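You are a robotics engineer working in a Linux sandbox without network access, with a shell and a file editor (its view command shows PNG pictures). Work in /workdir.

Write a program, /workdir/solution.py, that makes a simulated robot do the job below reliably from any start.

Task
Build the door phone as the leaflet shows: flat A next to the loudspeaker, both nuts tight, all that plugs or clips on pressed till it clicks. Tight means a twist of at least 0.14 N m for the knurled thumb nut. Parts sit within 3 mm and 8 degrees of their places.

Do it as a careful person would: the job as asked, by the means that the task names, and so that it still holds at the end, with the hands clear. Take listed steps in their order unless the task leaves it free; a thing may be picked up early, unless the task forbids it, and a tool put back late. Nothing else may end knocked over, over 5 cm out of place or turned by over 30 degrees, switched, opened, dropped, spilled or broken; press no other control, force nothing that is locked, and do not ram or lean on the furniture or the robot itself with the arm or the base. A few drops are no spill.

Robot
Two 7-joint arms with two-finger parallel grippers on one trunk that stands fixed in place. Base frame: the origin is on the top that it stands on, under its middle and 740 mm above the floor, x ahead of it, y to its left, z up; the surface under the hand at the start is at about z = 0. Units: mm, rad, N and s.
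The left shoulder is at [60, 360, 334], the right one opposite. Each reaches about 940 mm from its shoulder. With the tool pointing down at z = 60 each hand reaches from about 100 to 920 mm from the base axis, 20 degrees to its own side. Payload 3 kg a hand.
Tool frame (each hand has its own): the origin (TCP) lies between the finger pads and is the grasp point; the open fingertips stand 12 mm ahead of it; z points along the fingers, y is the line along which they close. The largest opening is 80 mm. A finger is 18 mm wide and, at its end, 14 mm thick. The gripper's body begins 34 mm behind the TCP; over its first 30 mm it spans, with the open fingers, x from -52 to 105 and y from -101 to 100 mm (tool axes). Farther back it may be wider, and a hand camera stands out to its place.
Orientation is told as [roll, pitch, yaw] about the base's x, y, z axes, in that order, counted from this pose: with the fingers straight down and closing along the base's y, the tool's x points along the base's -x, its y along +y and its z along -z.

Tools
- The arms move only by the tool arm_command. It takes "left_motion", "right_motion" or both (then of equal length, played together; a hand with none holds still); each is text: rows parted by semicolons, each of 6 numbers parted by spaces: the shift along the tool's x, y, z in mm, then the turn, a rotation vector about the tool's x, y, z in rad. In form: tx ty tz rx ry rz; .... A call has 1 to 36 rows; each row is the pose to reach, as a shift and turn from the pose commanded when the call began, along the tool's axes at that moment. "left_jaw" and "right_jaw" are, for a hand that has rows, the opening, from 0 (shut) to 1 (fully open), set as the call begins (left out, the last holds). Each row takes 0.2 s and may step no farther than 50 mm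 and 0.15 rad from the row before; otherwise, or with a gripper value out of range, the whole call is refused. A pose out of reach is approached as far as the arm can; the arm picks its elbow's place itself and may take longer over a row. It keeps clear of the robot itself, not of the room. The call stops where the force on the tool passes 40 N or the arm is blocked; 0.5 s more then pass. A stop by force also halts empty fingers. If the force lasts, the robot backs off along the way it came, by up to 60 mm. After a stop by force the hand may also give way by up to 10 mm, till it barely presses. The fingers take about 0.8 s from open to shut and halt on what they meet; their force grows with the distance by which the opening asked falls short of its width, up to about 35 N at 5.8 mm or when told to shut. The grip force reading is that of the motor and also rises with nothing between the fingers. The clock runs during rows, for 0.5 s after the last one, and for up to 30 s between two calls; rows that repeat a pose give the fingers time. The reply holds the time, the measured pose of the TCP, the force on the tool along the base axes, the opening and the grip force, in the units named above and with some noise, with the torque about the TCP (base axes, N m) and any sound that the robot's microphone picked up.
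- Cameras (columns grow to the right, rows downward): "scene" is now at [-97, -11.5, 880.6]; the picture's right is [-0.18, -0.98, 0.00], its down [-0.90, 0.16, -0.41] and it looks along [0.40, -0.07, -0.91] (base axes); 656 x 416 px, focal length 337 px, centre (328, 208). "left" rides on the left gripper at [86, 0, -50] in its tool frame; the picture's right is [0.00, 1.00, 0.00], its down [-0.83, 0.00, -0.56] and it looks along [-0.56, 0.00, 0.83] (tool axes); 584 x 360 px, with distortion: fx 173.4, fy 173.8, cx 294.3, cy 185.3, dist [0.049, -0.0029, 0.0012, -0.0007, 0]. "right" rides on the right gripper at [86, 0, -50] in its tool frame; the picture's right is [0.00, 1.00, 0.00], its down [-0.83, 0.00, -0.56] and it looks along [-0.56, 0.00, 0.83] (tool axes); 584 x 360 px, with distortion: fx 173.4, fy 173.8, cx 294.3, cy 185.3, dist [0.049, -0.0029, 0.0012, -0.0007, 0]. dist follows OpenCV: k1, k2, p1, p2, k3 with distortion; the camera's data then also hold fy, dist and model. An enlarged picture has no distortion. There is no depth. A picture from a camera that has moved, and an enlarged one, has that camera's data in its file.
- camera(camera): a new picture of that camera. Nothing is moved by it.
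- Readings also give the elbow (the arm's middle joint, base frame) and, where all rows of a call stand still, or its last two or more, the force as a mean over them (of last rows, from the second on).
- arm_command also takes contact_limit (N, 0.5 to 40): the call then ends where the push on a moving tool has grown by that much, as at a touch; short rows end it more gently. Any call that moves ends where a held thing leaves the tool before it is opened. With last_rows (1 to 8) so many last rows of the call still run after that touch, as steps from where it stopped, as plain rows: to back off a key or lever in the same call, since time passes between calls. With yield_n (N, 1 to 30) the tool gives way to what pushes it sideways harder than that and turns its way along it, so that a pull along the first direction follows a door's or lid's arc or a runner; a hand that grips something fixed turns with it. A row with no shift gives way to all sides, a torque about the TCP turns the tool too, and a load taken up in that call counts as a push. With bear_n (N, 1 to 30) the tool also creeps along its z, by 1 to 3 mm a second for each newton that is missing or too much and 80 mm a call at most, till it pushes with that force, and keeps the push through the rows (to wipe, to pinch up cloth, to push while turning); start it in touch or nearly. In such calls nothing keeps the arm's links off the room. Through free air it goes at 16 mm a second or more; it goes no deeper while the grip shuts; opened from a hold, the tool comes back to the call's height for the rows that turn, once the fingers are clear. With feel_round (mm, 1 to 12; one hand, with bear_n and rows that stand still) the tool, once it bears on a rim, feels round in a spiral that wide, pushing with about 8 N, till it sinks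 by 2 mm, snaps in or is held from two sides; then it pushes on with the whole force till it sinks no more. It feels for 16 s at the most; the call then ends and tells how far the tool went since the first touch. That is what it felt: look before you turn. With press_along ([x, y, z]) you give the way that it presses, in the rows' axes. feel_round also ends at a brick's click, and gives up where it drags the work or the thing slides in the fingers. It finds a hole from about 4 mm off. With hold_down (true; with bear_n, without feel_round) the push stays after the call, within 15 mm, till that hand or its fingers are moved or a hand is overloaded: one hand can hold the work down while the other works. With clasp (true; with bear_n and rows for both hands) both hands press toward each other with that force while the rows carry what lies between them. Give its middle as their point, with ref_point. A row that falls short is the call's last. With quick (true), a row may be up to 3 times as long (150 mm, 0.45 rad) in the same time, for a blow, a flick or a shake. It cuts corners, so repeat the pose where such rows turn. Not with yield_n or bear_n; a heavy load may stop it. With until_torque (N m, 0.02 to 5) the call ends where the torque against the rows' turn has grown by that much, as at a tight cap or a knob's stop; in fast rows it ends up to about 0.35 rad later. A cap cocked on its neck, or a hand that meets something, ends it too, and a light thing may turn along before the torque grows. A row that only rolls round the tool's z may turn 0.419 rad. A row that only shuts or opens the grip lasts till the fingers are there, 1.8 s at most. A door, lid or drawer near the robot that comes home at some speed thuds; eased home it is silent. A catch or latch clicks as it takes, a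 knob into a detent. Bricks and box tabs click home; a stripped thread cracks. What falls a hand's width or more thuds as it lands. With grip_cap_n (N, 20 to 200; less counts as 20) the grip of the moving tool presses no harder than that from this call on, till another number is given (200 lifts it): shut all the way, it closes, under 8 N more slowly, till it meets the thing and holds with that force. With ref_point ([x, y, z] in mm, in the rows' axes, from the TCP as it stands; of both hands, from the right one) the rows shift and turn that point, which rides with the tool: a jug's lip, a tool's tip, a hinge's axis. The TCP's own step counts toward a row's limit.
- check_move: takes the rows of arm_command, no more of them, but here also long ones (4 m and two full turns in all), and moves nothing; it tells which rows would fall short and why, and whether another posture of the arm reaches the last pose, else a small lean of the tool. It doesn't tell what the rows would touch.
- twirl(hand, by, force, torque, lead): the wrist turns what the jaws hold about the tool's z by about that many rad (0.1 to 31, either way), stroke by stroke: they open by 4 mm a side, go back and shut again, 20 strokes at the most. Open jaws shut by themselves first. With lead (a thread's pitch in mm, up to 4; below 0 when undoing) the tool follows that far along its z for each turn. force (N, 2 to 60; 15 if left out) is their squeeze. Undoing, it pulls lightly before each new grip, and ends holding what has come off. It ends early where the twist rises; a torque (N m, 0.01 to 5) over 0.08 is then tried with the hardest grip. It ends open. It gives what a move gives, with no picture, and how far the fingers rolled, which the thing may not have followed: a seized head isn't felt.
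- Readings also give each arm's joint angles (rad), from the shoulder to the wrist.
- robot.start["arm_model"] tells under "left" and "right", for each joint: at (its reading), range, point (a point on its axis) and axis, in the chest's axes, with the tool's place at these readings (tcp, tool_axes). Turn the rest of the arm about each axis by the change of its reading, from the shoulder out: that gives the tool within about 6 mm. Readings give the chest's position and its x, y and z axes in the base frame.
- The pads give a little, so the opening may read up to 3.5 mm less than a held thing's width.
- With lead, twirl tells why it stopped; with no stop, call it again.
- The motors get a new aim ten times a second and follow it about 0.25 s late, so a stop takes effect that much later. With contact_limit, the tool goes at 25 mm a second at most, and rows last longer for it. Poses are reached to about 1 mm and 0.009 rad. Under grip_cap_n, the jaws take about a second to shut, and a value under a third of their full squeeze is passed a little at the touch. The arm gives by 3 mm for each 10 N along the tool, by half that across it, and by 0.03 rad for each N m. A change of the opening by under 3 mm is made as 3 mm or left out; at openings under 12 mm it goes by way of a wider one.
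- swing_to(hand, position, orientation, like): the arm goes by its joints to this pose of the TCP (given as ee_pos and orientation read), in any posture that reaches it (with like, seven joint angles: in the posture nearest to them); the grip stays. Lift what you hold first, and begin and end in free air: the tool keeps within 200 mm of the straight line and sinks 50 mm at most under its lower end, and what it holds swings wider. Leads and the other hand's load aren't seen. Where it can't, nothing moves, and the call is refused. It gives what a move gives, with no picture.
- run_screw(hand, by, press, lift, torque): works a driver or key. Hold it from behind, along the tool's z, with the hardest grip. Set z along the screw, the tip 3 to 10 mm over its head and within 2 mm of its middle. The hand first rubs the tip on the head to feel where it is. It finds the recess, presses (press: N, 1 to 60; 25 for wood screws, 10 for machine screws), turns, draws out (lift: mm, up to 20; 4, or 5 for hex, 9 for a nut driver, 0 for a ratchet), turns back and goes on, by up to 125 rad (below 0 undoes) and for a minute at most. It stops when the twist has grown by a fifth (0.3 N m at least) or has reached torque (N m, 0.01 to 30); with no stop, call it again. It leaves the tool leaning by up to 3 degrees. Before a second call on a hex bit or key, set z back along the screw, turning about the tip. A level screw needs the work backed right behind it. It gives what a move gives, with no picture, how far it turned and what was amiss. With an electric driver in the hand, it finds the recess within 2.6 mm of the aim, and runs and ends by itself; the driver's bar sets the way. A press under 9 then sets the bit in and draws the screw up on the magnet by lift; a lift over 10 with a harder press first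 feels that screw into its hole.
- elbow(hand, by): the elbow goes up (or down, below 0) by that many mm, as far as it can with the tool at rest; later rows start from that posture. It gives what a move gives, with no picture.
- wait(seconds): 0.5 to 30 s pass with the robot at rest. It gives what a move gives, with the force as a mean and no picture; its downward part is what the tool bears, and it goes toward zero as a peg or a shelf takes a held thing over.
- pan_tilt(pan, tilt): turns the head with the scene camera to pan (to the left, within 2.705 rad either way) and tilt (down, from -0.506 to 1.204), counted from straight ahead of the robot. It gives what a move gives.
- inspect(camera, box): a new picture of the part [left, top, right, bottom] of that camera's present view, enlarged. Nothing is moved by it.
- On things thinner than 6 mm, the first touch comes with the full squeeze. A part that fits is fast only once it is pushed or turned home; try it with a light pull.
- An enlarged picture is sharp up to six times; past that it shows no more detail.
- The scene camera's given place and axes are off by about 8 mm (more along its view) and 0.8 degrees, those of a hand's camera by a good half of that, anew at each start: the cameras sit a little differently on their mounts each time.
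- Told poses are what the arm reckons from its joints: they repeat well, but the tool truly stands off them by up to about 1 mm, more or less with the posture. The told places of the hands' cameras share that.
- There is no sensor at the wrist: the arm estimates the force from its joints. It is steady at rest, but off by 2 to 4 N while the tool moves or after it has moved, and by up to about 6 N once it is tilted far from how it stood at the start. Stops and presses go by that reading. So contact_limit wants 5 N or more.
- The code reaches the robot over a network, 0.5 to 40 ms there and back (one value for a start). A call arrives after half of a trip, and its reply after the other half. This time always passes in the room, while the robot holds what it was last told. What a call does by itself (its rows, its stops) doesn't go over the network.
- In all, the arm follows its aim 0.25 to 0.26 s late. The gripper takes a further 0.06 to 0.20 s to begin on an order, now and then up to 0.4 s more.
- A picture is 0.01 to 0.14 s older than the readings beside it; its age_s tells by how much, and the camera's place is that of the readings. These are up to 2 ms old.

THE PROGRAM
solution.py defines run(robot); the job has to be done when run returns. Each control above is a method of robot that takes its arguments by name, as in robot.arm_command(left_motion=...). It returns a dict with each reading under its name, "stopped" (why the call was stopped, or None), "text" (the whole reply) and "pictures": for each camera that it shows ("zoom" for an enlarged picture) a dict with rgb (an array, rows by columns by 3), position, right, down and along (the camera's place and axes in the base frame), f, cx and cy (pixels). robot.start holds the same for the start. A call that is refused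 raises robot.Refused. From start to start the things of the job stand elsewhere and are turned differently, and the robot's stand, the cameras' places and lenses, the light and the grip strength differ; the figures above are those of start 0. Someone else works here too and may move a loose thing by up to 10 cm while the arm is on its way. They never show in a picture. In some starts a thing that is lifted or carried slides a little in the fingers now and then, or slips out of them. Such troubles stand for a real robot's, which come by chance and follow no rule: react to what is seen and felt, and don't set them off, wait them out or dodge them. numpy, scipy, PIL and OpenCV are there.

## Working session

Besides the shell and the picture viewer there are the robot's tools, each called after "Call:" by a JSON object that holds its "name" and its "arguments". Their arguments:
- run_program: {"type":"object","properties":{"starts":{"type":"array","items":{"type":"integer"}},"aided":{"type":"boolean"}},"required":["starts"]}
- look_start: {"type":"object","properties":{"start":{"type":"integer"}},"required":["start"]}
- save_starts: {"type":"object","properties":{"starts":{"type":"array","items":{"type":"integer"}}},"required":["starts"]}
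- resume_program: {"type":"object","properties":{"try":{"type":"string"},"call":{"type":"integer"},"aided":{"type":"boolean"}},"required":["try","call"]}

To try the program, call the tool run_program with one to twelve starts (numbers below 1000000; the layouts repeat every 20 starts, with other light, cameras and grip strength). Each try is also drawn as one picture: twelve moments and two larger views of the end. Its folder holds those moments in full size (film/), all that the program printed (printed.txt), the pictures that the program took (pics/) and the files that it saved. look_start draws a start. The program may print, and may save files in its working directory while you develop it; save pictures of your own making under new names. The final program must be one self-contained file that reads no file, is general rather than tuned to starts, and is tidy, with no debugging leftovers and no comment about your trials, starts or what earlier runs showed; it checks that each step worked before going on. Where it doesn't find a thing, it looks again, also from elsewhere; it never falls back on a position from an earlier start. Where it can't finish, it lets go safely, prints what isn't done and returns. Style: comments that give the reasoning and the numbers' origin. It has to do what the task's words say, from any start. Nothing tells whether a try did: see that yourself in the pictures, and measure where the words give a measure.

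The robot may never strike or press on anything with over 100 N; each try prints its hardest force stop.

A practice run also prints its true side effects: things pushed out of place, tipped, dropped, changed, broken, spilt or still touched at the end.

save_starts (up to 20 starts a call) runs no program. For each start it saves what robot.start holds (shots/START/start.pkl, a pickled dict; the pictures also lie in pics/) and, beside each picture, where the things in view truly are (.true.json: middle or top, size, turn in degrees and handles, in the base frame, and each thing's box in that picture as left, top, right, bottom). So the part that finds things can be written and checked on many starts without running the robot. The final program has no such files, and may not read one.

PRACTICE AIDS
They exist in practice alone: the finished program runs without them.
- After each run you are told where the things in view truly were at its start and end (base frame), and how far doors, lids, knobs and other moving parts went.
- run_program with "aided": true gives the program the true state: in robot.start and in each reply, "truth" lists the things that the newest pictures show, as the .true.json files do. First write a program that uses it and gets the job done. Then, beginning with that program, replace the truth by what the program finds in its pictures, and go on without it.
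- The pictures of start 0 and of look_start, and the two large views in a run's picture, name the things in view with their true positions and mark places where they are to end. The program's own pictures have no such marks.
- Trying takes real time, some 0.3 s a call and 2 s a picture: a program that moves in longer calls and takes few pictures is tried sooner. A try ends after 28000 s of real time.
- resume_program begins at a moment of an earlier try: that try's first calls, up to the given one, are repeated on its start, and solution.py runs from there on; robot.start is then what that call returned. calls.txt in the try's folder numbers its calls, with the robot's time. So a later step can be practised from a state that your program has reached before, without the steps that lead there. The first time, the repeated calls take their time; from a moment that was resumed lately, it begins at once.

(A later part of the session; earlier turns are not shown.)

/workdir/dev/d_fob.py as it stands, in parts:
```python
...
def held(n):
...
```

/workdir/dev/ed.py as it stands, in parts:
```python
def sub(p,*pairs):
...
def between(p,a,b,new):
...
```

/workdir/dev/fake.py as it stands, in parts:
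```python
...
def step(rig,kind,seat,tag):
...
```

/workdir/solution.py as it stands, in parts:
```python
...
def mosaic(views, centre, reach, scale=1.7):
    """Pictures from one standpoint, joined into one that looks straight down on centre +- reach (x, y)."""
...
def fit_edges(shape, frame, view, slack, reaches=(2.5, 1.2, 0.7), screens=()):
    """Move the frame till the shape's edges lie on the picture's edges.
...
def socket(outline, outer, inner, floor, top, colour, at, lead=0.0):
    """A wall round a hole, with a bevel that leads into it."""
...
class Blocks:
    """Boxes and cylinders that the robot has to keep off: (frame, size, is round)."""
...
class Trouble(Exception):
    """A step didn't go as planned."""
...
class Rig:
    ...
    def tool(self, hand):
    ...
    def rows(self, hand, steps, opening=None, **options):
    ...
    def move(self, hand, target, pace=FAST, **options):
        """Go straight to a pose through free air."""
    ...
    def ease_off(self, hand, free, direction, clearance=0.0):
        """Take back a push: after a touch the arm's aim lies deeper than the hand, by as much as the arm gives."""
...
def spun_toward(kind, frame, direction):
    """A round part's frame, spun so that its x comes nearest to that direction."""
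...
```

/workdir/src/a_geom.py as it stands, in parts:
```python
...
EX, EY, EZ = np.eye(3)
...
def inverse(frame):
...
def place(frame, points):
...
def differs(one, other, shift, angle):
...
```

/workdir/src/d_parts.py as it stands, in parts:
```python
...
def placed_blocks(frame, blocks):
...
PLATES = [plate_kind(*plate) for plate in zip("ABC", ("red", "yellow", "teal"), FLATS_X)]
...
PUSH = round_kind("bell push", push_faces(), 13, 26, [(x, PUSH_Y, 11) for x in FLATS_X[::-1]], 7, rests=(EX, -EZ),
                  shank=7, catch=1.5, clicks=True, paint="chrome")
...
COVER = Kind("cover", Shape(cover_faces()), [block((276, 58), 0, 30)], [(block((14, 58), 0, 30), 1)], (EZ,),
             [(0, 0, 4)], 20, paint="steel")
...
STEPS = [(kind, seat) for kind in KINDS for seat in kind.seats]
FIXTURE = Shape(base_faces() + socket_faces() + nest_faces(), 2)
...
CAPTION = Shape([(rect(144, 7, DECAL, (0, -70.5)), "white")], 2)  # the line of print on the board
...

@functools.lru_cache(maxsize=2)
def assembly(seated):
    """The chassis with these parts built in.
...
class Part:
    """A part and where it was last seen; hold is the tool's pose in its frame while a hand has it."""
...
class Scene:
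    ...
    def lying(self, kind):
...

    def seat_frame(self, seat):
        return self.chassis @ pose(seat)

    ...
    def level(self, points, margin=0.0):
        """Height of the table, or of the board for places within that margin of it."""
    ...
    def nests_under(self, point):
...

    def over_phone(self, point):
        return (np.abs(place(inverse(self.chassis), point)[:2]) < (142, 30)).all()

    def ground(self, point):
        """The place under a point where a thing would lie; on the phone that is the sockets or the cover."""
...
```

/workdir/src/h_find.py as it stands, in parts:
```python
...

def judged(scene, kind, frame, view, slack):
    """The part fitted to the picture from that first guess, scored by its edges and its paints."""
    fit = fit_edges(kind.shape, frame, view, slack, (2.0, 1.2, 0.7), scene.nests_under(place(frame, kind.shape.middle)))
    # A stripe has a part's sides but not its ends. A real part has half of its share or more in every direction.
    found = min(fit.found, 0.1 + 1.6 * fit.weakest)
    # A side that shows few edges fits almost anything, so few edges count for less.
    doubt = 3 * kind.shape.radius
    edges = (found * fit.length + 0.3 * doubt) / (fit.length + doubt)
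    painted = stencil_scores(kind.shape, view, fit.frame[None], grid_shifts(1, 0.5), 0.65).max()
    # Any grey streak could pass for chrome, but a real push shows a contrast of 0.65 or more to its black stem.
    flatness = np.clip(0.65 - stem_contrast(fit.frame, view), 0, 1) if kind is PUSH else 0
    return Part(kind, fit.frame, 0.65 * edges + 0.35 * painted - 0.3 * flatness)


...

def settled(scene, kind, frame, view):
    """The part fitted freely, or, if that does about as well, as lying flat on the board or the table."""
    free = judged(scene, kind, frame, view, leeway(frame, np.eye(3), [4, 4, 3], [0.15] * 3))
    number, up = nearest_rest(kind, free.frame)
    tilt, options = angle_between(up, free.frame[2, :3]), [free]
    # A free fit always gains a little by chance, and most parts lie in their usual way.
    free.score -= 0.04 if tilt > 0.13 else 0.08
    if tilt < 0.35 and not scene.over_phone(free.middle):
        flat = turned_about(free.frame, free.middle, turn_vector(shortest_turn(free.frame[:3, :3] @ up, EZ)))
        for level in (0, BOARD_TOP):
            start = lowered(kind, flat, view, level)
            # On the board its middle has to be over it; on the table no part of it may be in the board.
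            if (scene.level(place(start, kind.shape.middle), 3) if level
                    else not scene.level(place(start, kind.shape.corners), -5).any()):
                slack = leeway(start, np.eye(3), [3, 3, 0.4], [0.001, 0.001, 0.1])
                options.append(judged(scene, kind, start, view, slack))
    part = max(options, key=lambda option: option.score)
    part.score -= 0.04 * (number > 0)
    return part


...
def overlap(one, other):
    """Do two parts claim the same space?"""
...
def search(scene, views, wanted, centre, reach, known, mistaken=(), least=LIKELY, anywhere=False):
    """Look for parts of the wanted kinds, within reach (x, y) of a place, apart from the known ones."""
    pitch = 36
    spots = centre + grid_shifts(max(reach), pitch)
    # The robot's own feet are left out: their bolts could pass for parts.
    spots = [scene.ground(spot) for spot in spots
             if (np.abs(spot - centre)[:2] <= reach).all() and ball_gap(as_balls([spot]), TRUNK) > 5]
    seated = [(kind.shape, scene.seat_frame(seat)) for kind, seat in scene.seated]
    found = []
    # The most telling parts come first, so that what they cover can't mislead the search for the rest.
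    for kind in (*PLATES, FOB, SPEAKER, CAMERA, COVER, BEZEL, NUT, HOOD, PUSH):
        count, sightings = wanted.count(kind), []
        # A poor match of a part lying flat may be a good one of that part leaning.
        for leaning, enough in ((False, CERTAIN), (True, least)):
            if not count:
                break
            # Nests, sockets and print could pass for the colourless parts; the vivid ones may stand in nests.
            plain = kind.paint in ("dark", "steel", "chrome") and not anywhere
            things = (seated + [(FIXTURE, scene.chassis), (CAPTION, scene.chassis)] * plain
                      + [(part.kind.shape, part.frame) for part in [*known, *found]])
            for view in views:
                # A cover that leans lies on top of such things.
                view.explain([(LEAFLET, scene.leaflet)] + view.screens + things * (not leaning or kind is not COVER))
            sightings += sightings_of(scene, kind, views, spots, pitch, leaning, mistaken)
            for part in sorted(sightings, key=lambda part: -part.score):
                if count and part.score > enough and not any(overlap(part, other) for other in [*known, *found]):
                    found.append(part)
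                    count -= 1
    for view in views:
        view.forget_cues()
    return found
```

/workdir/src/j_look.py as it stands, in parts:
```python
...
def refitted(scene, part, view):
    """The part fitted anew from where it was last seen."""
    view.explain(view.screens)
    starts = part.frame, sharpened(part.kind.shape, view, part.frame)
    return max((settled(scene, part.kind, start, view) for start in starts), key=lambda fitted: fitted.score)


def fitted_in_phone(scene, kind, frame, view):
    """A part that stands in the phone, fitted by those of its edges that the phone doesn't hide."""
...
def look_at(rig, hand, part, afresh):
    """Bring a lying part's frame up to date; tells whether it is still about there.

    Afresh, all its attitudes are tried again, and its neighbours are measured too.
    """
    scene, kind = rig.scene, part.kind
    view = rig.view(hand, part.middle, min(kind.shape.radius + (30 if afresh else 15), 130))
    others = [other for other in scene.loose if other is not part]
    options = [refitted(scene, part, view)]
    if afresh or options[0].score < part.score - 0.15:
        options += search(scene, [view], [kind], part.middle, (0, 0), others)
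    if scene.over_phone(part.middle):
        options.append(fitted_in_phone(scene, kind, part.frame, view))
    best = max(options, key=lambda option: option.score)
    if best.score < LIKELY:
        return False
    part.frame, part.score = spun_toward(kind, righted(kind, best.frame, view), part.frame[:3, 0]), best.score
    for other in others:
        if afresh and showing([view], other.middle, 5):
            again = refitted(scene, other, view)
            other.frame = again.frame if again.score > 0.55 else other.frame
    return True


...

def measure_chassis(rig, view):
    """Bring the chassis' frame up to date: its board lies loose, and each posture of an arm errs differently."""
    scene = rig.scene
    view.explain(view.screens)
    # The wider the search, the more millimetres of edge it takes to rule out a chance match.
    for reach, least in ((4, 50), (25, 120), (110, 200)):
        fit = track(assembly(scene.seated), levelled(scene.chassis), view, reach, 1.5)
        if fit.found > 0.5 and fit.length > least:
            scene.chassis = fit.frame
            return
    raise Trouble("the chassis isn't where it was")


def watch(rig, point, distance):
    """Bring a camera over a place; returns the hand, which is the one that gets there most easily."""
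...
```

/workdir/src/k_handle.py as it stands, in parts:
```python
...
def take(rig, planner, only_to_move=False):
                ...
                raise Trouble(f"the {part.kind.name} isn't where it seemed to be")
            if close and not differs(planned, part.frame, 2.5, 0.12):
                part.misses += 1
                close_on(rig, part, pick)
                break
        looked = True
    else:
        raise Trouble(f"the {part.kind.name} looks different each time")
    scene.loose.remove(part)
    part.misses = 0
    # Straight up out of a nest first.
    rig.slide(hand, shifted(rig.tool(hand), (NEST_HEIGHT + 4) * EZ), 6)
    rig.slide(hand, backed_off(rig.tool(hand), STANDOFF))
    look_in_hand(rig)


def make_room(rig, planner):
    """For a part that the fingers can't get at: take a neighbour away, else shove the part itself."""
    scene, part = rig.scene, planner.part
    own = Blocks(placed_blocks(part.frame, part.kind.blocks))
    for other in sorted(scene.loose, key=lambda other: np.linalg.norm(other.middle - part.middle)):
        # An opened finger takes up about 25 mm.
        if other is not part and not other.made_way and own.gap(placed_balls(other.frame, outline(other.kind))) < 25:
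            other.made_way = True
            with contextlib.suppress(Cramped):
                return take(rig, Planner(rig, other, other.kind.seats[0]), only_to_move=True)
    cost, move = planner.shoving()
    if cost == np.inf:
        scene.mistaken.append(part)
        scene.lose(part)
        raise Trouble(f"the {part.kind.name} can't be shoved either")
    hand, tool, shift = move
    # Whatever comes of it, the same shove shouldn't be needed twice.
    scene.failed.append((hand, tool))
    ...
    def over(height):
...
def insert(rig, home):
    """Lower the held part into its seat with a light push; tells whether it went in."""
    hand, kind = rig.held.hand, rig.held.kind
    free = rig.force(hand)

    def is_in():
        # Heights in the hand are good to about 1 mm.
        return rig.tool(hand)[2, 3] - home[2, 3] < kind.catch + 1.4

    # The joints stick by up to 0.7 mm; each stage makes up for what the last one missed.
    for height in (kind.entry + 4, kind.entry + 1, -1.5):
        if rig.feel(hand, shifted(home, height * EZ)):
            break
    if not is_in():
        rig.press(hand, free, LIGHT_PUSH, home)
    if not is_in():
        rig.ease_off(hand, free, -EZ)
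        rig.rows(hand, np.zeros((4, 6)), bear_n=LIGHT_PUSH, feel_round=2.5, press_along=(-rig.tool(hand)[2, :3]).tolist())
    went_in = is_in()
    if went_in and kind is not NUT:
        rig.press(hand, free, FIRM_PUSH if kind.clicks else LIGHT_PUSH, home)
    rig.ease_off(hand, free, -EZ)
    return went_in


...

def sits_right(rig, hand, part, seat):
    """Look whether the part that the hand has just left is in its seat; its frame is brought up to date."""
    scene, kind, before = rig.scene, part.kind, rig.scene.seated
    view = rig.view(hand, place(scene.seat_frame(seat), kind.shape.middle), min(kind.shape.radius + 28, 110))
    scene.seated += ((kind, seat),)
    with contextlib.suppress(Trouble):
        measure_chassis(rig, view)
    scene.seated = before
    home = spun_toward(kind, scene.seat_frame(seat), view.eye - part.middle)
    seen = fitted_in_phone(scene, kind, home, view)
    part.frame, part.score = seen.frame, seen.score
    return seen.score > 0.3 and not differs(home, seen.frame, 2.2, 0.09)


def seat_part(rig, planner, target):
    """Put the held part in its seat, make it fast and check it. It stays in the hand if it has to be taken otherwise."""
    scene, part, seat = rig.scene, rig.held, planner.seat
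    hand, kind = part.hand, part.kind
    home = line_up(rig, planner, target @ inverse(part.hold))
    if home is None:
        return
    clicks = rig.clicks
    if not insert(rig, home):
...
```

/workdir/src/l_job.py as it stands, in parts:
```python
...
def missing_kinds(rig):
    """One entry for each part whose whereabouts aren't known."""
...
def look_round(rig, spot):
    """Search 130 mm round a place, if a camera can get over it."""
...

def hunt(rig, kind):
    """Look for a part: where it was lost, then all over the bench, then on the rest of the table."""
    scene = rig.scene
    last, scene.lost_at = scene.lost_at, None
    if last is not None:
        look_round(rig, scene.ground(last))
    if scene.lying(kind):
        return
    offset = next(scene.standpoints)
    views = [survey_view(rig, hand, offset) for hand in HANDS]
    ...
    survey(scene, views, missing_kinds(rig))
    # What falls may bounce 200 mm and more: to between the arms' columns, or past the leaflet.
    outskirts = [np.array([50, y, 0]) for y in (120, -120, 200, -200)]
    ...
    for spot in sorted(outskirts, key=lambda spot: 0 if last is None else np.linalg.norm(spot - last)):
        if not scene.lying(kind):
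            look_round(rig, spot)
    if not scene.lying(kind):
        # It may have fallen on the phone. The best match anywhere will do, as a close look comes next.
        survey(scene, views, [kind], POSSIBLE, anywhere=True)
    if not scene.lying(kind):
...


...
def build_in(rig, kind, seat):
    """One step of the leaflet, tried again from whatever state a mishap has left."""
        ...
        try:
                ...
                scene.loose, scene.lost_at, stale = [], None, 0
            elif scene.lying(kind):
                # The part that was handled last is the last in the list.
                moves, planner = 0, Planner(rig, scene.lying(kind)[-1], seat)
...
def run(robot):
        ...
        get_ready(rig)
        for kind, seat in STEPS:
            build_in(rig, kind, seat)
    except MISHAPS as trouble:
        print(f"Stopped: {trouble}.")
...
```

View /workdir/v/a.png

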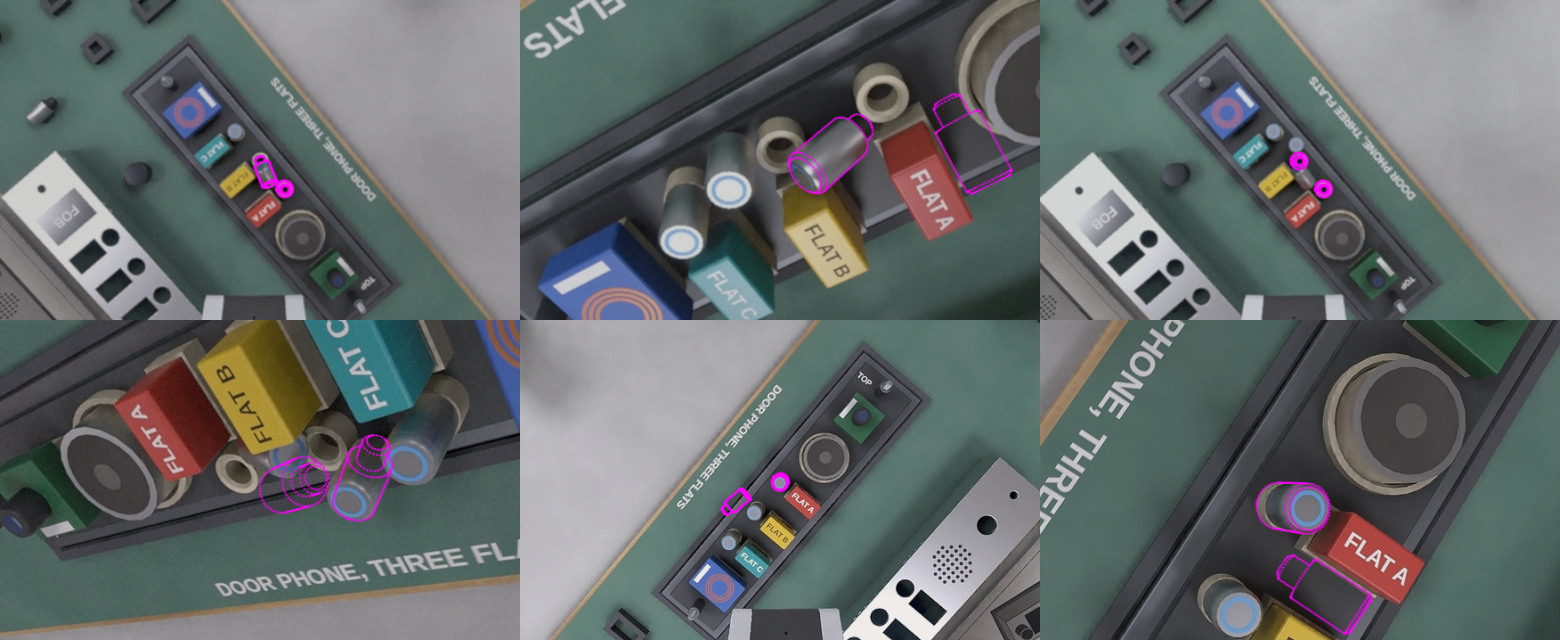

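```bash
cd /workdir && grep -n "len(.*seated)\|nests_under\|lost_at\|\.seated" src/*.py dev/fake.py dev/log.py | cut -c1-170; cat src/g_setup.py | sed -n 95,140p
```

```text
src/d_parts.py:113:    cover_is_next = STEPS[len(seated):][:1] == [(COVER, COVER.seats[0])]
src/d_parts.py:144:        self.seated = ()  # (kind, seat) of the parts that are built in
src/d_parts.py:145:        self.lost_at = None  # where a part was last before it went missing
src/d_parts.py:155:        self.lost_at = part.middle
src/d_parts.py:162:        return ([(kind, self.seat_frame(seat)) for kind, seat in self.seated]
src/d_parts.py:180:    def nests_under(self, point):
src/d_parts.py:189:        phone = 34 if any(kind is COVER for kind, _ in self.seated) else 15
src/g_setup.py:102:        fit = track(assembly(scene.seated), scene.chassis, view, *((24, 5) if good else (60, 8)))
src/h_find.py:73:    fit = fit_edges(kind.shape, frame, view, slack, (2.0, 1.2, 0.7), scene.nests_under(place(frame, kind.shape.middle)))
src/h_find.py:188:    seated = [(kind.shape, scene.seat_frame(seat)) for kind, seat in scene.seated]
src/j_look.py:64:    phone = [(assembly(scene.seated), scene.chassis)] * (kind is not COVER)
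src/j_look.py:147:        fit = track(assembly(scene.seated), levelled(scene.chassis), view, reach, 1.5)
src/k_handle.py:285:    scene, kind, before = rig.scene, part.kind, rig.scene.seated
src/k_handle.py:287:    scene.seated += ((kind, seat),)
src/k_handle.py:290:    scene.seated = before
src/k_handle.py:327:    scene.seated += ((kind, seat),)
src/l_job.py:13:    kinds = [kind for kind, _ in STEPS[len(rig.scene.seated):]]
src/l_job.py:53:    last, scene.lost_at = scene.lost_at, None
src/l_job.py:101:                scene.loose, scene.lost_at, stale = [], None, 0
src/l_job.py:114:        if (kind, seat) in scene.seated:
src/l_job.py:140:    left = [kind.name for kind, _ in STEPS[len(rig.scene.seated):]]
dev/fake.py:164:    W.sc.loose.remove(W.released); W.sc.seated+=((part.kind,seat),); return True
dev/fake.py:195:    W.held={}; rig.held=None; W.sc.loose.remove(getattr(W,'target',None) if getattr(W,'target',None) in W.sc.loose else W.sc.lying(kind)[-1]); W.sc.seated
dev/fake.py:196:    rig.scene.seated=W.sc.seated; rig.scene.loose=[Part(p.kind,p.frame,.7) for p in W.sc.loose]; rig.scene.lost_at=None
dev/log.py:39:    return dict(chassis=s.chassis,leaflet=s.leaflet,loose=[pp(p) for p in s.loose],seated=[(KINDS.index(k),x) for k,x in s.seated],held=pp(rig.held),corr=di
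dev/log.py:42:    s.chassis,s.leaflet,s.loose,s.seated,rig.held,rig.corrections=d['chassis'],d['leaflet'],[P(p) for p in d['loose']],tuple((KINDS[k],x) for k,x in d['seat
dev/log.py:44:    s.lost_at,s.failed=d['lost_at'],[f for f in d['failed'] if len(f)==2]
dev/log.py:80:    if (kind,seat) in rig.scene.seated: return
dev/log.py:81:    if len(rig.scene.seated)>=LIMIT: raise Trouble('limit')
        if cost == np.inf:
            continue
        try:
            rig.travel(hand, tool)
        except Trouble:
            continue
        view = rig.view(hand, point, 0.3 * distance)
        fit = track(assembly(scene.seated), scene.chassis, view, *((24, 5) if good else (60, 8)))
        if fit.found > 0.55:
            # The arm itself stands off its told pose by about 0.4 mm and 0.002 rad.
            doubt = np.linalg.inv(fit.information + 1e-3 * np.eye(6)) + np.diag([0.4] * 3 + [0.002] * 3) ** 2
            tool = rig.tool(hand)
            sightings.append((hand, tool, inverse(tool @ rig.corrections[hand]) @ fit.frame,
                              np.linalg.cholesky(np.linalg.inv(doubt)).T))
            solve_mounts(rig, sightings)
            good += 1
    if good < 3:
        raise Trouble(f"the {hand} camera couldn't be calibrated on the chassis")


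def balance(view, chassis):
    """Each camera has its own exposure and cast: bring the board to its usual green, and return the gains for that."""
    shifts = grid_shifts(BOARD_SIZE[0] / 2, 10)
    pixels = view.project(place(chassis, shifts[np.abs(shifts[:, 1]) < BOARD_SIZE[1] / 2] + [*BOARD_MIDDLE, 0]))
    gains = np.float32(BOARD_GREEN) / np.median(view.sample(pixels[None, view.inside(pixels)])[0], 0)
    view.rgb = np.float32(view.rgb * gains)
    return gains


def survey_view(rig, hand, offset):
    """One picture from above of this hand's half of the board, the table round it and the whole chassis."""
    middle = place(rig.scene.chassis, [-190 * HANDS[hand], 40, -BOARD_TOP]) + [*offset, 0]
    axes = turn(EY * 0.35) @ DOWN
    rig.travel(hand, pose(middle + [0, 45 * HANDS[hand], 400] - axes @ rig.camera_mount(hand)[:3, 3], axes))
    tiles = [rig.view(hand, middle + [dx, dy, 0], 122) for dx in (-115, 105) for dy in (-235, 0, 235)]
    view = mosaic(tiles, middle, (235, 390))
    rig.gains[hand] = rig.gains[hand] * balance(view, rig.scene.chassis)
    return view


def measure_leaflet(rig, hand):
    """Parts may lie close to the leaflet, so its place is taken again, from where this hand made its survey."""
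    view = rig.view(hand, place(rig.scene.leaflet, [0, 70, 130]), 260)
    fit = track(LEAFLET, rig.scene.leaflet, view, 30)
    if fit.found > 0.5:
        rig.scene.leaflet = fit.frame
```

```bash
cd /workdir && cat dev/fake.py
```

```text
# kinematic stand-in for the robot: fake.py SEED0 SEED1 P_MOVE P_DROP [v]
import lib as L
from lib import *
import copy,os,types
RUNS={0:'032_start0',1:'032_start1',2:'032_start2',3:'040_start103',4:'037_start44',5:'038_start45',6:'040_start106',7:'040_start107',8:'040_start108',9:'040_start109',10:'040_start110',11:'037_start51',12:'037_start52',13:'037_start53',14:'038_start54',15:'038_start55',16:'038_start56',17:'038_start57',18:'038_start58',19:'038_start59'}
if not os.path.exists('layouts.pkl'):
    out={}
    for k,r in RUNS.items():
        D=load(r); n=min(D['states']); v=[v for v in D['views'] if v['n']<=n][-1]
        out[k]=dict(state=D['states'][n],reading=v['reading'],told=D['told'])
    pickle.dump(out,open('layouts.pkl','wb'))
LAY=pickle.load(open('layouts.pkl','rb'))
V=False
def say(*a):
    W.trace.append('%4d '%W.calls+' '.join(str(x) for x in a))
    if V: print(W.trace[-1],flush=True)
class Ref(Exception): pass
def fk(h,q): return arm_balls(h,q)[3]
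class World:
    Refused=Ref
    def __init__(s,lay,rng):
        s.rng=rng; s.sc=scene_of(lay['state']); s.q={h:np.array(lay['reading'][h+'_joint angles']) for h in HANDS}; s.open={h:80. for h in HANDS}
        s.held={}; s.calls=0; s.trace=[]; s.knocks=[]; s.expect=None; s.drop=None; s.push=None; s.shoving=False; s.swings=0
    def read(s,stopped=None,text=''):
        r=dict(stopped=stopped,text=text,time_s=0)
        for h in HANDS:
            T=fk(h,s.q[h])[0]; r[h+'_ee_pos']=T[:3,3].tolist(); r[h+'_orientation']=Rotation.from_matrix(T[:3,:3]@DOWN).as_euler('xyz').tolist()
            r[h+'_joint angles']=s.q[h].tolist(); r[h+'_gripper_width']=s.open[h]; r[h+'_wrist_force']=[0,0,0]
        return r
    def balls(s,h,q):
        b,T,own=body_gaps(h,q); B=[b[:,:-2],placed_balls(T,finger_balls(s.open[h]))]
        if h in s.held: p,hold=s.held[h]; B.append(placed_balls(T@inverse(hold),as_balls(p.kind.shape.points[::len(p.kind.shape.points)//40])+[0,0,0,-1.5]))
        return np.concatenate(B,1),b,T,own
    def maybe_drop(s,h):
        if s.drop is not None and h in s.held and len(s.held)==1:
            s.drop-=1
            if s.drop<0:
                s.drop=None; p,_=s.held.pop(h); s.open[h]=0; T=fk(h,s.q[h])[0]
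                s.scatter(p,T[:3,3],0.7*min(T[2,3],250)); say('DROP',p.kind.name,T[:3,3].round(),'->',p.middle.round()); return True
    def fits(s,p,F):
        o=placed_balls(F,outline(p.kind)); lv=s.sc.level(o[:,:3])
        return (Blocks(s.sc.blocks(without=p)).gap(o+[0,0,1,0])>0.3 and np.hypot(o[:,0]-60,np.abs(o[:,1])-360).min()>76 and np.hypot(o[:,0],o[:,1]).min()>55
                and -95<o[:,0].min() and o[:,0].max()<690 and np.abs(o[:,1]).max()<600 and not s.sc.over_phone(o[:,:3].mean(0)))
    def scatter(s,p,at,sd):
        for k in range(999):
            up=p.kind.rests[s.rng.integers(len(p.kind.rests))]; xy=np.r_[at[:2]+s.rng.normal(0,sd*.7+k/5,2),0]
            F=shifted(grounded(p.kind,turn(EZ*s.rng.uniform(0,6.3))@shortest_turn(up,EZ)),xy+[0,0,s.sc.level(xy)])
            if s.fits(p,F): break
        p.frame=F; s.sc.loose.append(p)
    def disturb(s,p):
        a=s.rng.uniform(0,6.3); d=np.array([np.cos(a),np.sin(a),0]); F0=p.frame; low=place(F0,p.kind.shape.corners)[:,2].min(); best=F0; m0=p.middle
        for t in np.arange(2,s.rng.uniform(30,100),2):
            F=shifted(F0,t*d)
            # off the board's edge it drops to the table once it is clear
            o=place(F,p.kind.shape.corners)
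            if low>5 and not s.sc.level(o).any(): F=shifted(F,-low*EZ)
            if not s.fits(p,shifted(F,8*EZ*(t<30))): break
            if s.fits(p,F) and (s.sc.level(place(F,p.kind.shape.middle))>0)==(place(F,p.kind.shape.corners)[:,2].min()>5): best=F
        p.frame=best; say('MOVED',p.kind.name,m0.round(),'->',p.middle.round())
    def swing_to(s,hand,position,orientation,like):
        s.calls+=1; h=hand; path=np.linspace(s.q[h],like,20); B,b,T,own=s.balls(h,path); oa=ball_gap(b,obstacle(OTHER[h],s.q[OTHER[h]]))
        P=T[:,:3,3]; off=np.linalg.norm(P-np.linspace(P[0],P[-1],20),axis=1).max()
        if own.min()<20 or oa.min()<30 or off>200 or P[:,2].min()<min(P[0,2],P[-1,2])-50: raise Ref('no way there')
        s.swings+=1
        if s.push is not None: s.disturb(s.push); s.push=None
        if s.drop==0: s.q[h]=path[s.rng.integers(20)]
        if s.maybe_drop(h): return s.read('left the tool')
        g=Blocks(s.sc.blocks()).gap(B).min()
        if g<5: s.knocks.append(('swing',round(g))); say('KNOCK swing',g)
        s.q[h]=np.array(like); return s.read()
    def ik(s,h,T):
        q=s.q[h].copy()
        Q=postures(h,T,200); Q=Q[np.abs(Q-q).max(1)<.7]
        if len(Q):
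            c=((Q-q)**2).sum(1)+.05*Q[:,2]**2+.05*Q[:,4]**2; Q=Q[np.argsort(c)[:40:2]]; Q=Q[body_gaps(h,Q)[2]>-4]
            if len(Q): return Q[0]
        for _ in range(6):
            F=fk(h,q+1e-4*np.eye(8,7)); w=np.r_[1,1,1,200,200,200]; e=step_between(F[7],T)*w
            if np.abs(e).max()<.05: break
            R=inverse(F[7])@F[:7]; J=np.c_[R[:,:3,3],R[:,2,1],R[:,0,2],R[:,1,0]].T/1e-4*w[:,None]
            q=np.clip(q+J.T@np.linalg.solve(J@J.T+np.eye(6),e),LOWEST,HIGHEST)
        if np.abs(e).max()<.5 and np.abs(q-s.q[h]).max()<.7 and body_gaps(h,q)[2][0]>-4: return q
    def arm_command(s,contact_limit=None,bear_n=None,**a):
        s.calls+=1; h='left' if 'left_motion' in a else 'right'; base=fk(h,s.q[h])[0]
        if h+'_jaw' in a:
            want=80*a[h+'_jaw']
            if want==0 and s.expect: p,w,hold=s.expect; s.expect=None; s.open[h]=w-1.2; s.held[h]=p,hold(base); s.sc.loose=[x for x in s.sc.loose if x is not p]
            else:
                s.open[h]=want
                if h in s.held and want>0:
                    p,hold=s.held.pop(h)
                    if not s.held:
                        p.frame=base@inverse(hold); s.sc.loose.append(p); s.released=p
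        rows=np.array([[float(x) for x in r.split()] for r in a[h+'_motion'].split(';')])
        if not rows.any(): return s.read()
        assert len(rows)<=36
        if bear_n:
            d=(nudged(base,rows[-1])-base)[:3,3]*[1,1,0]; p=min(s.sc.loose,key=lambda p:Blocks(placed_blocks(p.frame,p.kind.blocks)).gap(as_balls([base[:3,3]-15*EZ]),200))
            p.frame=shifted(p.frame,d*.45); rows[:,2]=0; say('drag',d.round())
        for k,row in enumerate(rows):
            before=fk(h,s.q[h])[0]; q=s.ik(h,nudged(base,row))
            if q is None: say('short',h,before[:3,3].round(),s.q[h].round(2)); return s.read()
            B,b,T,own=s.balls(h,np.array([s.q[h],q]))
            if len(s.held)<2 and ball_gap(b[1],obstacle(OTHER[h],s.q[OTHER[h]]))<min(-25,ball_gap(b[0],obstacle(OTHER[h],s.q[OTHER[h]]))): say('short: other arm'); return s.read()
            if s.shoving and contact_limit==LIGHT_PUSH:
                for p in s.sc.loose:
                    own_b=Blocks(placed_blocks(p.frame,p.kind.blocks)); G=own_b.gaps(B[1]); j=G.argmin()
                    if G[j]<0.2:
                        step=T[1,:3,3]-before[:3,3]; c=B[1,j]-np.r_[step,0]
                        n=-unit(np.array([(own_b.gaps((c+np.r_[e,0])[None])-own_b.gaps((c-np.r_[e,0])[None]))[0] for e in (.3*EX,.3*EY,0*EZ)]))
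                        n=unit(n+.5*unit(step)); F=p.frame
                        for _ in range(40):
                            F=shifted(F,.3*n)
                            if Blocks(placed_blocks(F,p.kind.blocks)).gap(B[1])>.2: break
                        if not s.fits(p,shifted(F,2*EZ)): return s.read('touch')
                        p.frame=F
            gaps=Blocks(s.sc.blocks()).gap(B)
            if gaps[1]<-.6 and gaps[1]<gaps[0]-.01:
                if contact_limit is None: s.knocks.append(('rows',round(float(gaps[1]),1))); say('KNOCK rows',gaps,T[1,:3,3].round())
                else: say('touch',gaps.round(1),T[1,:3,3].round())
                return s.read('touch')
            s.q[h]=q
        if s.maybe_drop(h): return s.read('left the tool')
        return s.read()
class FV:
    def __init__(s,rig,camera,point,half): s.frame=rig.tool(camera)@rig.camera_mount(camera); s.eye=s.frame[:3,3]; s.screens=[]; s.point=point; s.half=half
    def explain(s,*a): pass
Rig.view=lambda rig,c,p,h:FV(rig,c,p,h)
def noisy(F,sd=.3): return shifted(F,W.rng.normal(0,sd,3)*[1,1,.5])
def true_of(part,within):
    c=[p for p in W.sc.loose if p.kind is part.kind and np.linalg.norm((p.middle-part.middle)[:2])<within]
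    return min(c,key=lambda p:np.linalg.norm(p.middle-part.middle)) if c else None
def f_look_at(rig,hand,part,afresh):
    t=true_of(part,20)
    if t is None: return False
    part.frame,part.score=spun_toward(part.kind,noisy(t.frame),part.frame[:3,0]),.7; return True
def f_search(scene,views,wanted,centre,reach,known,mistaken=(),least=0,anywhere=False):
    out=[]; wanted=list(wanted)
    for p in W.sc.loose:
        if p.kind in wanted and (np.abs(p.middle-centre)[:2]<np.array(reach)//36*36+18).all() and not any(k.kind is p.kind and np.linalg.norm(k.middle-p.middle)<12 for k in known):
            wanted.remove(p.kind); out.append(Part(p.kind,noisy(p.frame,1),.6))
    return out
def f_survey_view(rig,hand,offset):
    middle=place(rig.scene.chassis,[-190*HANDS[hand],40,-BOARD_TOP])+[*offset,0]; axes=turn(EY*0.35)@DOWN
    rig.travel(hand,pose(middle+[0,45*HANDS[hand],400]-axes@rig.camera_mount(hand)[:3,3],axes)); return None
def f_measure_hold(rig,view):
    p=rig.held; T=rig.tool(p.hand); t,hold=W.held[p.hand]
    p.frame=shifted(T@inverse(hold),T[:3,:3]@(W.rng.normal(0,.3,3)*[1,.3,1])); p.hold=inverse(p.frame)@T
_close=L.close_on
def f_close(rig,part,pick):
    t=W.held[OTHER[pick.hand]][0] if OTHER[pick.hand] in W.held else true_of(part,3)
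    F=part.frame@pick.spin
    if t: W.expect=t,pick.width,lambda T:pose((inverse(F)@T)[:3,3]+W.rng.normal(0,.4,3)@(pick.hold[:3,:3]*[1,0,1]).T,pick.hold[:3,:3])
    try: _close(rig,part,pick)
    finally: W.expect=None
    say('gripped',pick.hand,'lean %d/%d'%(np.degrees(lean(rig.tool(pick.hand))),np.degrees(lean(pick.hold))),'open +%.1f'%(pick.opening-pick.width))
def f_insert(rig,home):
    h=rig.held.hand; q=W.ik(h,home)
    if q is None: say('no insert'); return False
    W.q[h]=q; rig.reading=W.read(); rig.clicks+=1; W.drop=None; return True
def f_tighten(rig,hand,seat):
    rig.grip(hand,28); rig.slide(hand,backed_off(rig.tool(hand),STANDOFF)); return True
def f_sits(rig,hand,part,seat):
    W.sc.loose.remove(W.released); W.sc.seated+=((part.kind,seat),); return True
_set=L.set_down
def f_set(rig,planner,frame):
    say('set_down',frame[:3,3].round()); _set(rig,planner,frame); p=W.released; k,up=nearest_rest(p.kind,p.frame)
    if up@p.frame[2,:3]<.97: W.sc.loose.remove(p); W.scatter(p,p.middle,15); say('toppled')
    else: p.frame=shifted(p.frame,EZ*(W.sc.level(p.middle)-place(p.frame,p.kind.shape.corners)[:,2].min()))
_room=L.make_room
def f_room(rig,planner):
    m=planner.part.middle; t=true_of(planner.part,20); W.shoving=True; say('make_room',m.round())
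    try: _room(rig,planner)
    finally: W.shoving=False; say('  now',t.middle.round() if t else None)
def traced(name):
    f=getattr(L,name)
    def g(*a,**k): say(name); return f(*a,**k)
    setattr(L,name,g)
for n in ('take','hand_over','seat_part','hunt'): traced(n)
_round=Passage.roundabout
def f_round(self):
    t=time.time(); r=_round(self); say('ROUNDABOUT',r and len(r),'%.1fs'%(time.time()-t)); return r
Passage.roundabout=f_round
L.look_at,L.search,L.survey_view,L.measure_hold,L.close_on,L.insert,L.tighten,L.sits_right,L.set_down,L.make_room=f_look_at,f_search,f_survey_view,f_measure_hold,f_close,f_insert,f_tighten,f_sits,f_set,f_room
L.measure_chassis=lambda rig,view:None
L.best_placings=lambda shape,view,frames,*a:[(1,frames[0])]
L.fit_edges=lambda shape,start,*a:types.SimpleNamespace(frame=start,found=1)
L.print=lambda *a:say('TROUBLE',*a)
def make(lay,rng):
    global W
    W=World(lay,rng); rig=Rig.__new__(Rig); rig.robot,rig.scene,rig.reading,rig.held,rig.clicks=W,scene_of(lay['state']),W.read(),None,0
    rig.scene.failed=[]; rig.told_mounts=lay['told']; rig.corrections=lay['state']['corr']; return W,rig
def cheat(rig,kind,seat):
    for p,_ in W.held.values(): W.sc.loose.append(p) if p not in W.sc.loose else 0
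    W.held={}; rig.held=None; W.sc.loose.remove(getattr(W,'target',None) if getattr(W,'target',None) in W.sc.loose else W.sc.lying(kind)[-1]); W.sc.seated+=((kind,seat),)
    rig.scene.seated=W.sc.seated; rig.scene.loose=[Part(p.kind,p.frame,.7) for p in W.sc.loose]; rig.scene.lost_at=None
    for h in HANDS: W.q[h]=best_posture(h,PARKED[h],Blocks([TABLE]),TRUNK[:1])[1]
    rig.reading=W.read()
def step(rig,kind,seat,tag):
    n0=len(W.trace); c0=W.calls; t0=time.time(); k0=len(W.knocks); say('=====',kind.name); ok=True
    try: L.build_in(rig,kind,seat)
    except Trouble as t: ok=False
    T=W.trace[n0:]; tr=[l for l in T if 'TROUBLE' in l and 'seemed' not in l and 'slipped' not in l]
    if not ok or len(tr)>1 or W.calls-c0>130 or len(W.knocks)>k0:
        print(tag,kind.name,'ok' if ok else 'FAIL','calls',W.calls-c0,'%ds'%(time.time()-t0),W.knocks[k0:][:3],[l[5:] for l in T if 'MOVED' in l or 'DROP' in l],sorted(set(l.split(': ',1)[1][:48] for l in tr))[:4],flush=True)
    return ok
def one(seed,pm,pd,only=None):
    W,rig=make(LAY[seed%20],np.random.default_rng(seed)); t0=time.time(); fails=0
    for k,(kind,seat) in enumerate(STEPS):
        if not W.sc.lying(kind): continue
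        W.rng=rng=np.random.default_rng([seed,k]); W.push=W.drop=None
        W.target=(true_of(rig.scene.lying(kind)[-1],20) if rig.scene.lying(kind) else None) or W.sc.lying(kind)[-1]
        if only is not None and k!=only: cheat(rig,kind,seat); continue
        u=rng.random()
        if u<pm: W.push=W.target
        elif u<pm+pd: W.drop=rng.integers(5)
        if not step(rig,kind,seat,'%d/%d'%(seed,k)): cheat(rig,kind,seat); fails+=1
    if only is None:
        try: L.clear_hands(rig)
        except Trouble as t: print(seed,'clear',t)
    print('seed',seed,'fails',fails,'calls',W.calls,'swings',W.swings,'round',sum('ROUNDABOUT' in l for l in W.trace),'shoves',sum('make_room' in l for l in W.trace),'%ds'%(time.time()-t0),flush=True)
if __name__=='__main__':
    a=sys.argv; V='v' in a[5:]; only=next((int(x) for x in a[5:] if x.isdigit()),None)
    for seed in range(int(a[1]),int(a[2])): one(seed,float(a[3]),float(a[4]),only)
```

```bash
cd /workdir && bash dev/e.sh <<'EOF'
sub('src/d_parts.py',('''@functools.lru_cache(maxsize=2)
def assembly(seated):''','''def steps_left(seated):
    return [step for step in STEPS if step not in seated]


@functools.lru_cache(maxsize=2)
def assembly(seated):'''),
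('''STEPS[len(seated):][:1] == [(COVER, COVER.seats[0])]''','''steps_left(seated)[:1] == [(COVER, COVER.seats[0])]'''),
('''    def seat_frame(self, seat):
''','''    def mark_seated(self, part, seat):
        self.loose.remove(part)
        self.seated += ((part.kind, seat),)

    def mark_loose(self, kind, seat):
        self.seated = tuple(step for step in self.seated if step != (kind, seat))
        self.loose.append(Part(kind, self.seat_frame(seat)))
        return self.loose[-1]

    @property
    def covered(self):
        return (COVER, COVER.seats[0]) in self.seated

    def seat_frame(self, seat):
'''),
('''    def over_phone(self, point):
        return (np.abs(place(inverse(self.chassis), point)[:2]) < (142, 30)).all()
''','''    def neighbours(self, part):
        """(shape, frame) of what stands near enough to hide some of a part."""
        phone = [(assembly(self.seated), self.chassis)] if self.over_phone(part.middle, 60) else []
        return phone * (part.kind is not COVER) + [
            (other.kind.shape, other.frame) for other in self.loose
            if other is not part and np.linalg.norm(other.middle - part.middle) < 60 + other.kind.shape.radius]

    def over_phone(self, point, margin=0):
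        return (np.abs(place(inverse(self.chassis), point)[:2]) - margin < (142, 30)).all()
'''),
('''        phone = 34 if any(kind is COVER for kind, _ in self.seated) else 15
        return np.r_[point[:2], self.level(point) + phone * self.over_phone(point)]''',
'''        return np.r_[point[:2], self.level(point) + (34 if self.covered else 15) * self.over_phone(point)]'''))

sub('src/h_find.py',('''def judged(scene, kind, frame, view, slack):''','''def judged(scene, kind, frame, view, slack, screens):'''),
('''    fit = fit_edges(kind.shape, frame, view, slack, (2.0, 1.2, 0.7), scene.nests_under(place(frame, kind.shape.middle)))
''','''    screens = [*screens, *scene.nests_under(place(frame, kind.shape.middle))]
    fit = fit_edges(kind.shape, frame, view, slack, (2.0, 1.2, 0.7), screens)
'''),
('def settled(scene, kind, frame, view):','def settled(scene, kind, frame, view, screens=()):'),
('[4, 4, 3], [0.15] * 3))','[4, 4, 3], [0.15] * 3), screens)'),
('judged(scene, kind, start, view, slack))','judged(scene, kind, start, view, slack, screens))'),
('''    seated = [(kind.shape, scene.seat_frame(seat)) for kind, seat in scene.seated]
''','''    seated = [Part(kind, scene.seat_frame(seat)) for kind, seat in scene.seated if not (anywhere and kind is COVER)]
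'''),
('''        count, sightings = wanted.count(kind), []
''','''        count, sightings, twins = wanted.count(kind), [], [part for part in seated if part.kind is kind]
'''),
('''            things = (seated + [(FIXTURE, scene.chassis), (CAPTION, scene.chassis)] * plain
                      + [(part.kind.shape, part.frame) for part in [*known, *found]])
''','''            things = ([(FIXTURE, scene.chassis), (CAPTION, scene.chassis)] * plain
                      + [(part.kind.shape, part.frame) for part in [*seated, *known, *found]])
'''),
('''                if count and part.score > enough and not any(overlap(part, other) for other in [*known, *found]):''',
'''                if count and part.score > enough and not any(overlap(part, rival) for rival in [*twins, *known, *found]):'''),
('''    """Look for parts of the wanted kinds, within reach (x, y) of a place, apart from the known ones."""''',
'''    """Look for parts of the wanted kinds, within reach (x, y) of a place, apart from the known ones.

    With anywhere, the phone and the nests are searched too.
    """'''))

sub('src/j_look.py',('''    return max((settled(scene, part.kind, start, view) for start in starts), key=lambda fitted: fitted.score)
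''','''    return max((settled(scene, part.kind, start, view, scene.neighbours(part)) for start in starts),
               key=lambda fitted: fitted.score)
'''),
('''    options = [refitted(scene, part, view)]
    if afresh or options[0].score < part.score - 0.15:
        options += search(scene, [view], [kind], part.middle, (0, 0), others)
    if scene.over_phone(part.middle):
        options.append(fitted_in_phone(scene, kind, part.frame, view))
''','''    options, in_phone = [refitted(scene, part, view)], scene.over_phone(part.middle)
    if afresh or options[0].score < part.score - 0.15:
        options += search(scene, [view], [kind], part.middle, (0, 0), others, anywhere=in_phone)
    if in_phone:
        # It may have dropped straight into its seat.
        seats = [scene.seat_frame(seat) for other, seat in steps_left(scene.seated) if other is kind]
        options += [fitted_in_phone(scene, kind, frame, view) for frame in [part.frame, *seats]
                    if np.linalg.norm((frame - part.frame)[:2, 3]) < 15]
'''))

sub('src/k_handle.py',('''    own = Blocks(placed_blocks(part.frame, part.kind.blocks))
    for other in sorted(scene.loose, key=lambda other: np.linalg.norm(other.middle - part.middle)):
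''','''    own = Blocks(placed_blocks(part.frame, part.kind.blocks))
    plates = [step for step in scene.seated if step[0] in PLATES]
    if plates and part.kind is PUSH and scene.over_phone(part.middle):
        # It has fallen in between the name plates, which only stand in their sockets.
        scene.mark_loose(*min(plates, key=lambda step: np.linalg.norm(place(scene.chassis, step[1]) - part.middle)))
    for other in sorted(scene.loose, key=lambda other: np.linalg.norm(other.middle - part.middle)):
'''),
('''    measure_chassis(rig, view)
    rig.move(hand, over(kind.entry + 30))
''','''    measure_chassis(rig, view)
    if kind is COVER:
        check_seated(rig, hand, view)
    rig.move(hand, over(kind.entry + 30))
'''),
('''    def is_in():
        # Heights in the hand are good to about 1 mm.
        return rig.tool(hand)[2, 3] - home[2, 3] < kind.catch + 1.4
''','''    def is_in(left=kind.catch):
        # Heights in the hand are good to about 1 mm. Sunk more than 4.5 mm aside, it is beside its socket.
        x, y, z = (rig.tool(hand) - home)[:3, 3]
        return z < left + 1.4 and np.hypot(x, y) < 4.5
'''),
('''    if not is_in():
        rig.ease_off(hand, free, -EZ)
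        rig.rows(''','''    # Feeling round helps on the socket's rim; higher up, something else is in the way.
    if not is_in() and is_in(kind.entry + 1.5):
        rig.ease_off(hand, free, -EZ)
        rig.rows('''))
between('src/k_handle.py','def sits_right(','def seat_part(','''def seen_seated(scene, part, seat, view):
    """Does the picture show the part in its seat? Its frame is brought up to date."""
    home = spun_toward(part.kind, scene.seat_frame(seat), view.eye - part.middle)
    seen = fitted_in_phone(scene, part.kind, home, view)
    part.frame, part.score = seen.frame, seen.score
    return seen.score > 0.3 and not differs(home, seen.frame, 2.2, 0.09)


def sits_right(rig, hand, part, seat):
    """Take a close look whether a part is in its seat."""
    scene, kind, before = rig.scene, part.kind, rig.scene.seated
    view = rig.view(hand, place(scene.seat_frame(seat), kind.shape.middle), min(kind.shape.radius + 28, 110))
    if rig.held:
        view.screens.append((rig.held.kind.shape, rig.held.frame))
    scene.seated += ((kind, seat),)
    with contextlib.suppress(Trouble):
        measure_chassis(rig, view)
    scene.seated = before
    return seen_seated(scene, part, seat, view)


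def check_seated(rig, hand, view):
    """Before the cover hides them: a part that has been knocked out of its seat counts as loose again."""
    scene = rig.scene
    for kind, seat in scene.seated:
        part = scene.mark_loose(kind, seat)
        if not seen_seated(scene, part, seat, view) and not sits_right(rig, hand, part, seat):
            raise Trouble(f"the {kind.name} has come out of its seat")
        scene.mark_seated(part, seat)


''')
sub('src/k_handle.py',('''    scene.loose.remove(part)
    scene.seated += ((kind, seat),)''','''    scene.mark_seated(part, seat)'''))

sub('src/l_job.py',('''    kinds = [kind for kind, _ in STEPS[len(rig.scene.seated):]]''','''    kinds = [kind for kind, _ in steps_left(rig.scene.seated)]'''),
('''def hunt(rig, kind):
    """Look for a part: where it was lost, then all over the bench, then on the rest of the table."""
    scene = rig.scene
    last, scene.lost_at = scene.lost_at, None
    if last is not None:
        look_round(rig, scene.ground(last))
''','''def look_into_phone(rig):
    """Search the phone itself, from near, as much in it could pass for a part."""
    scene = rig.scene
    middle = place(scene.chassis, [0, 0, 25])
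    with contextlib.suppress(Trouble):
        hand = watch(rig, middle, 230)
        tiles = [rig.view(hand, place(scene.chassis, [x, 0, 25]), 65) for x in (-95, 0, 95)]
        views = [mosaic(tiles, middle, (110, 210), 2.6)]
        scene.loose += search(scene, views, missing_kinds(rig), middle, (20, 145), scene.loose, scene.mistaken,
                              anywhere=True)


def hunt(rig, kind):
    """Look for a part: where it was lost, then all over the bench, in the phone and on the rest of the table."""
    scene = rig.scene
    last, scene.lost_at = scene.lost_at, None
    if last is not None:
        look_round(rig, scene.ground(last))
        if missing_kinds(rig) and scene.over_phone(last, 40):
            look_into_phone(rig)
'''),
('''    # What falls may bounce''','''    if not scene.lying(kind):
        look_into_phone(rig)
    # What falls may bounce'''),
('''        # It may have fallen on the phone. The best match anywhere will do, as a close look comes next.''',
'''        # Now the best match anywhere will do, as a close look comes next.'''),
('''            elif scene.lying(kind):
''','''            elif scene.lying(kind) and scene.lost_at is None:
'''),
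('''        if (kind, seat) in scene.seated:
            return
''','''        # The cover has to wait for all that goes under it.
        if (kind, seat) in scene.seated or (kind is COVER and steps_left(scene.seated)[0] != (kind, seat)):
            return
'''),
('''        for kind, seat in STEPS:
            build_in(rig, kind, seat)
''','''        # A step is taken again if its part has had to come out, or has been knocked out.
        for _ in range(2 * len(STEPS)):
            if steps_left(rig.scene.seated):
                build_in(rig, *steps_left(rig.scene.seated)[0])
'''),
('''    left = [kind.name for kind, _ in STEPS[len(rig.scene.seated):]]''','''    left = [kind.name for kind, _ in steps_left(rig.scene.seated)]'''))
sub('dev/fake.py',("L.measure_chassis=lambda rig,view:None","L.measure_chassis=lambda rig,view:None\nL.check_seated=lambda *a:None\nL.look_into_phone=lambda *a:None"))
EOF
cat dev/ed.py; python3 dev/build.py; python3 -m pyflakes solution.py; python3 dev/unused.py; sed -n 55,100p src/j_look.py >/dev/null; grep -n "def differs" -A8 src/a_geom.py
```

```text
def sub(p,*pairs):
    p='/workdir/'+p; s=open(p).read()
    for a,b in pairs:
        assert a in s,(p,a)
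        s=s.replace(a,b)
    open(p,'w').write(s)
def between(p,a,b,new):
    p='/workdir/'+p; s=open(p).read(); i=s.index(a); j=s.index(b,i) if b else len(s); open(p,'w').write(s[:i]+new+s[j:])
126 max line 2891 lines
667 """Three walls 3 mm thick; the side walls slope down toward the open end and have a lead-in below."""
799 CAPTION = Shape([(rect(144, 7, DECAL, (0, -70.5)), "white")], 2)  # the line of print on the board
1805 # Nests, sockets and print could pass for the colourless parts; the vivid ones may stand in nests.
1829 LET_GO = 4.0  # mm by which the jaws open to let go; smaller changes aren't made exactly
long 2068 126
2233 # The print is light on the dark plates and dark on the yellow one.
2658 # It ends open, unless it holds what has come off.
2770 print(f"Looking again: {trouble}.")
2859 print(f"{kind.name}: {trouble}")
2885 print(f"Stopped: {trouble}.")
2889 print(f"The hands aren't clear: {trouble}.")
2891 print("Not built in: " + ", ".join(left) + "." if left else "The door phone is built.")
66:def differs(one, other, shift, angle):
67-    step = step_between(one, other)
68-    return np.linalg.norm(step[:3]) > shift or np.linalg.norm(step[3:]) > angle
69-
70-
71-def unit(vector):
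72-    return vector / np.maximum(np.linalg.norm(vector, axis=-1, keepdims=True), 1e-9)
73-
74-
python3.13: No module named pyflakes
```

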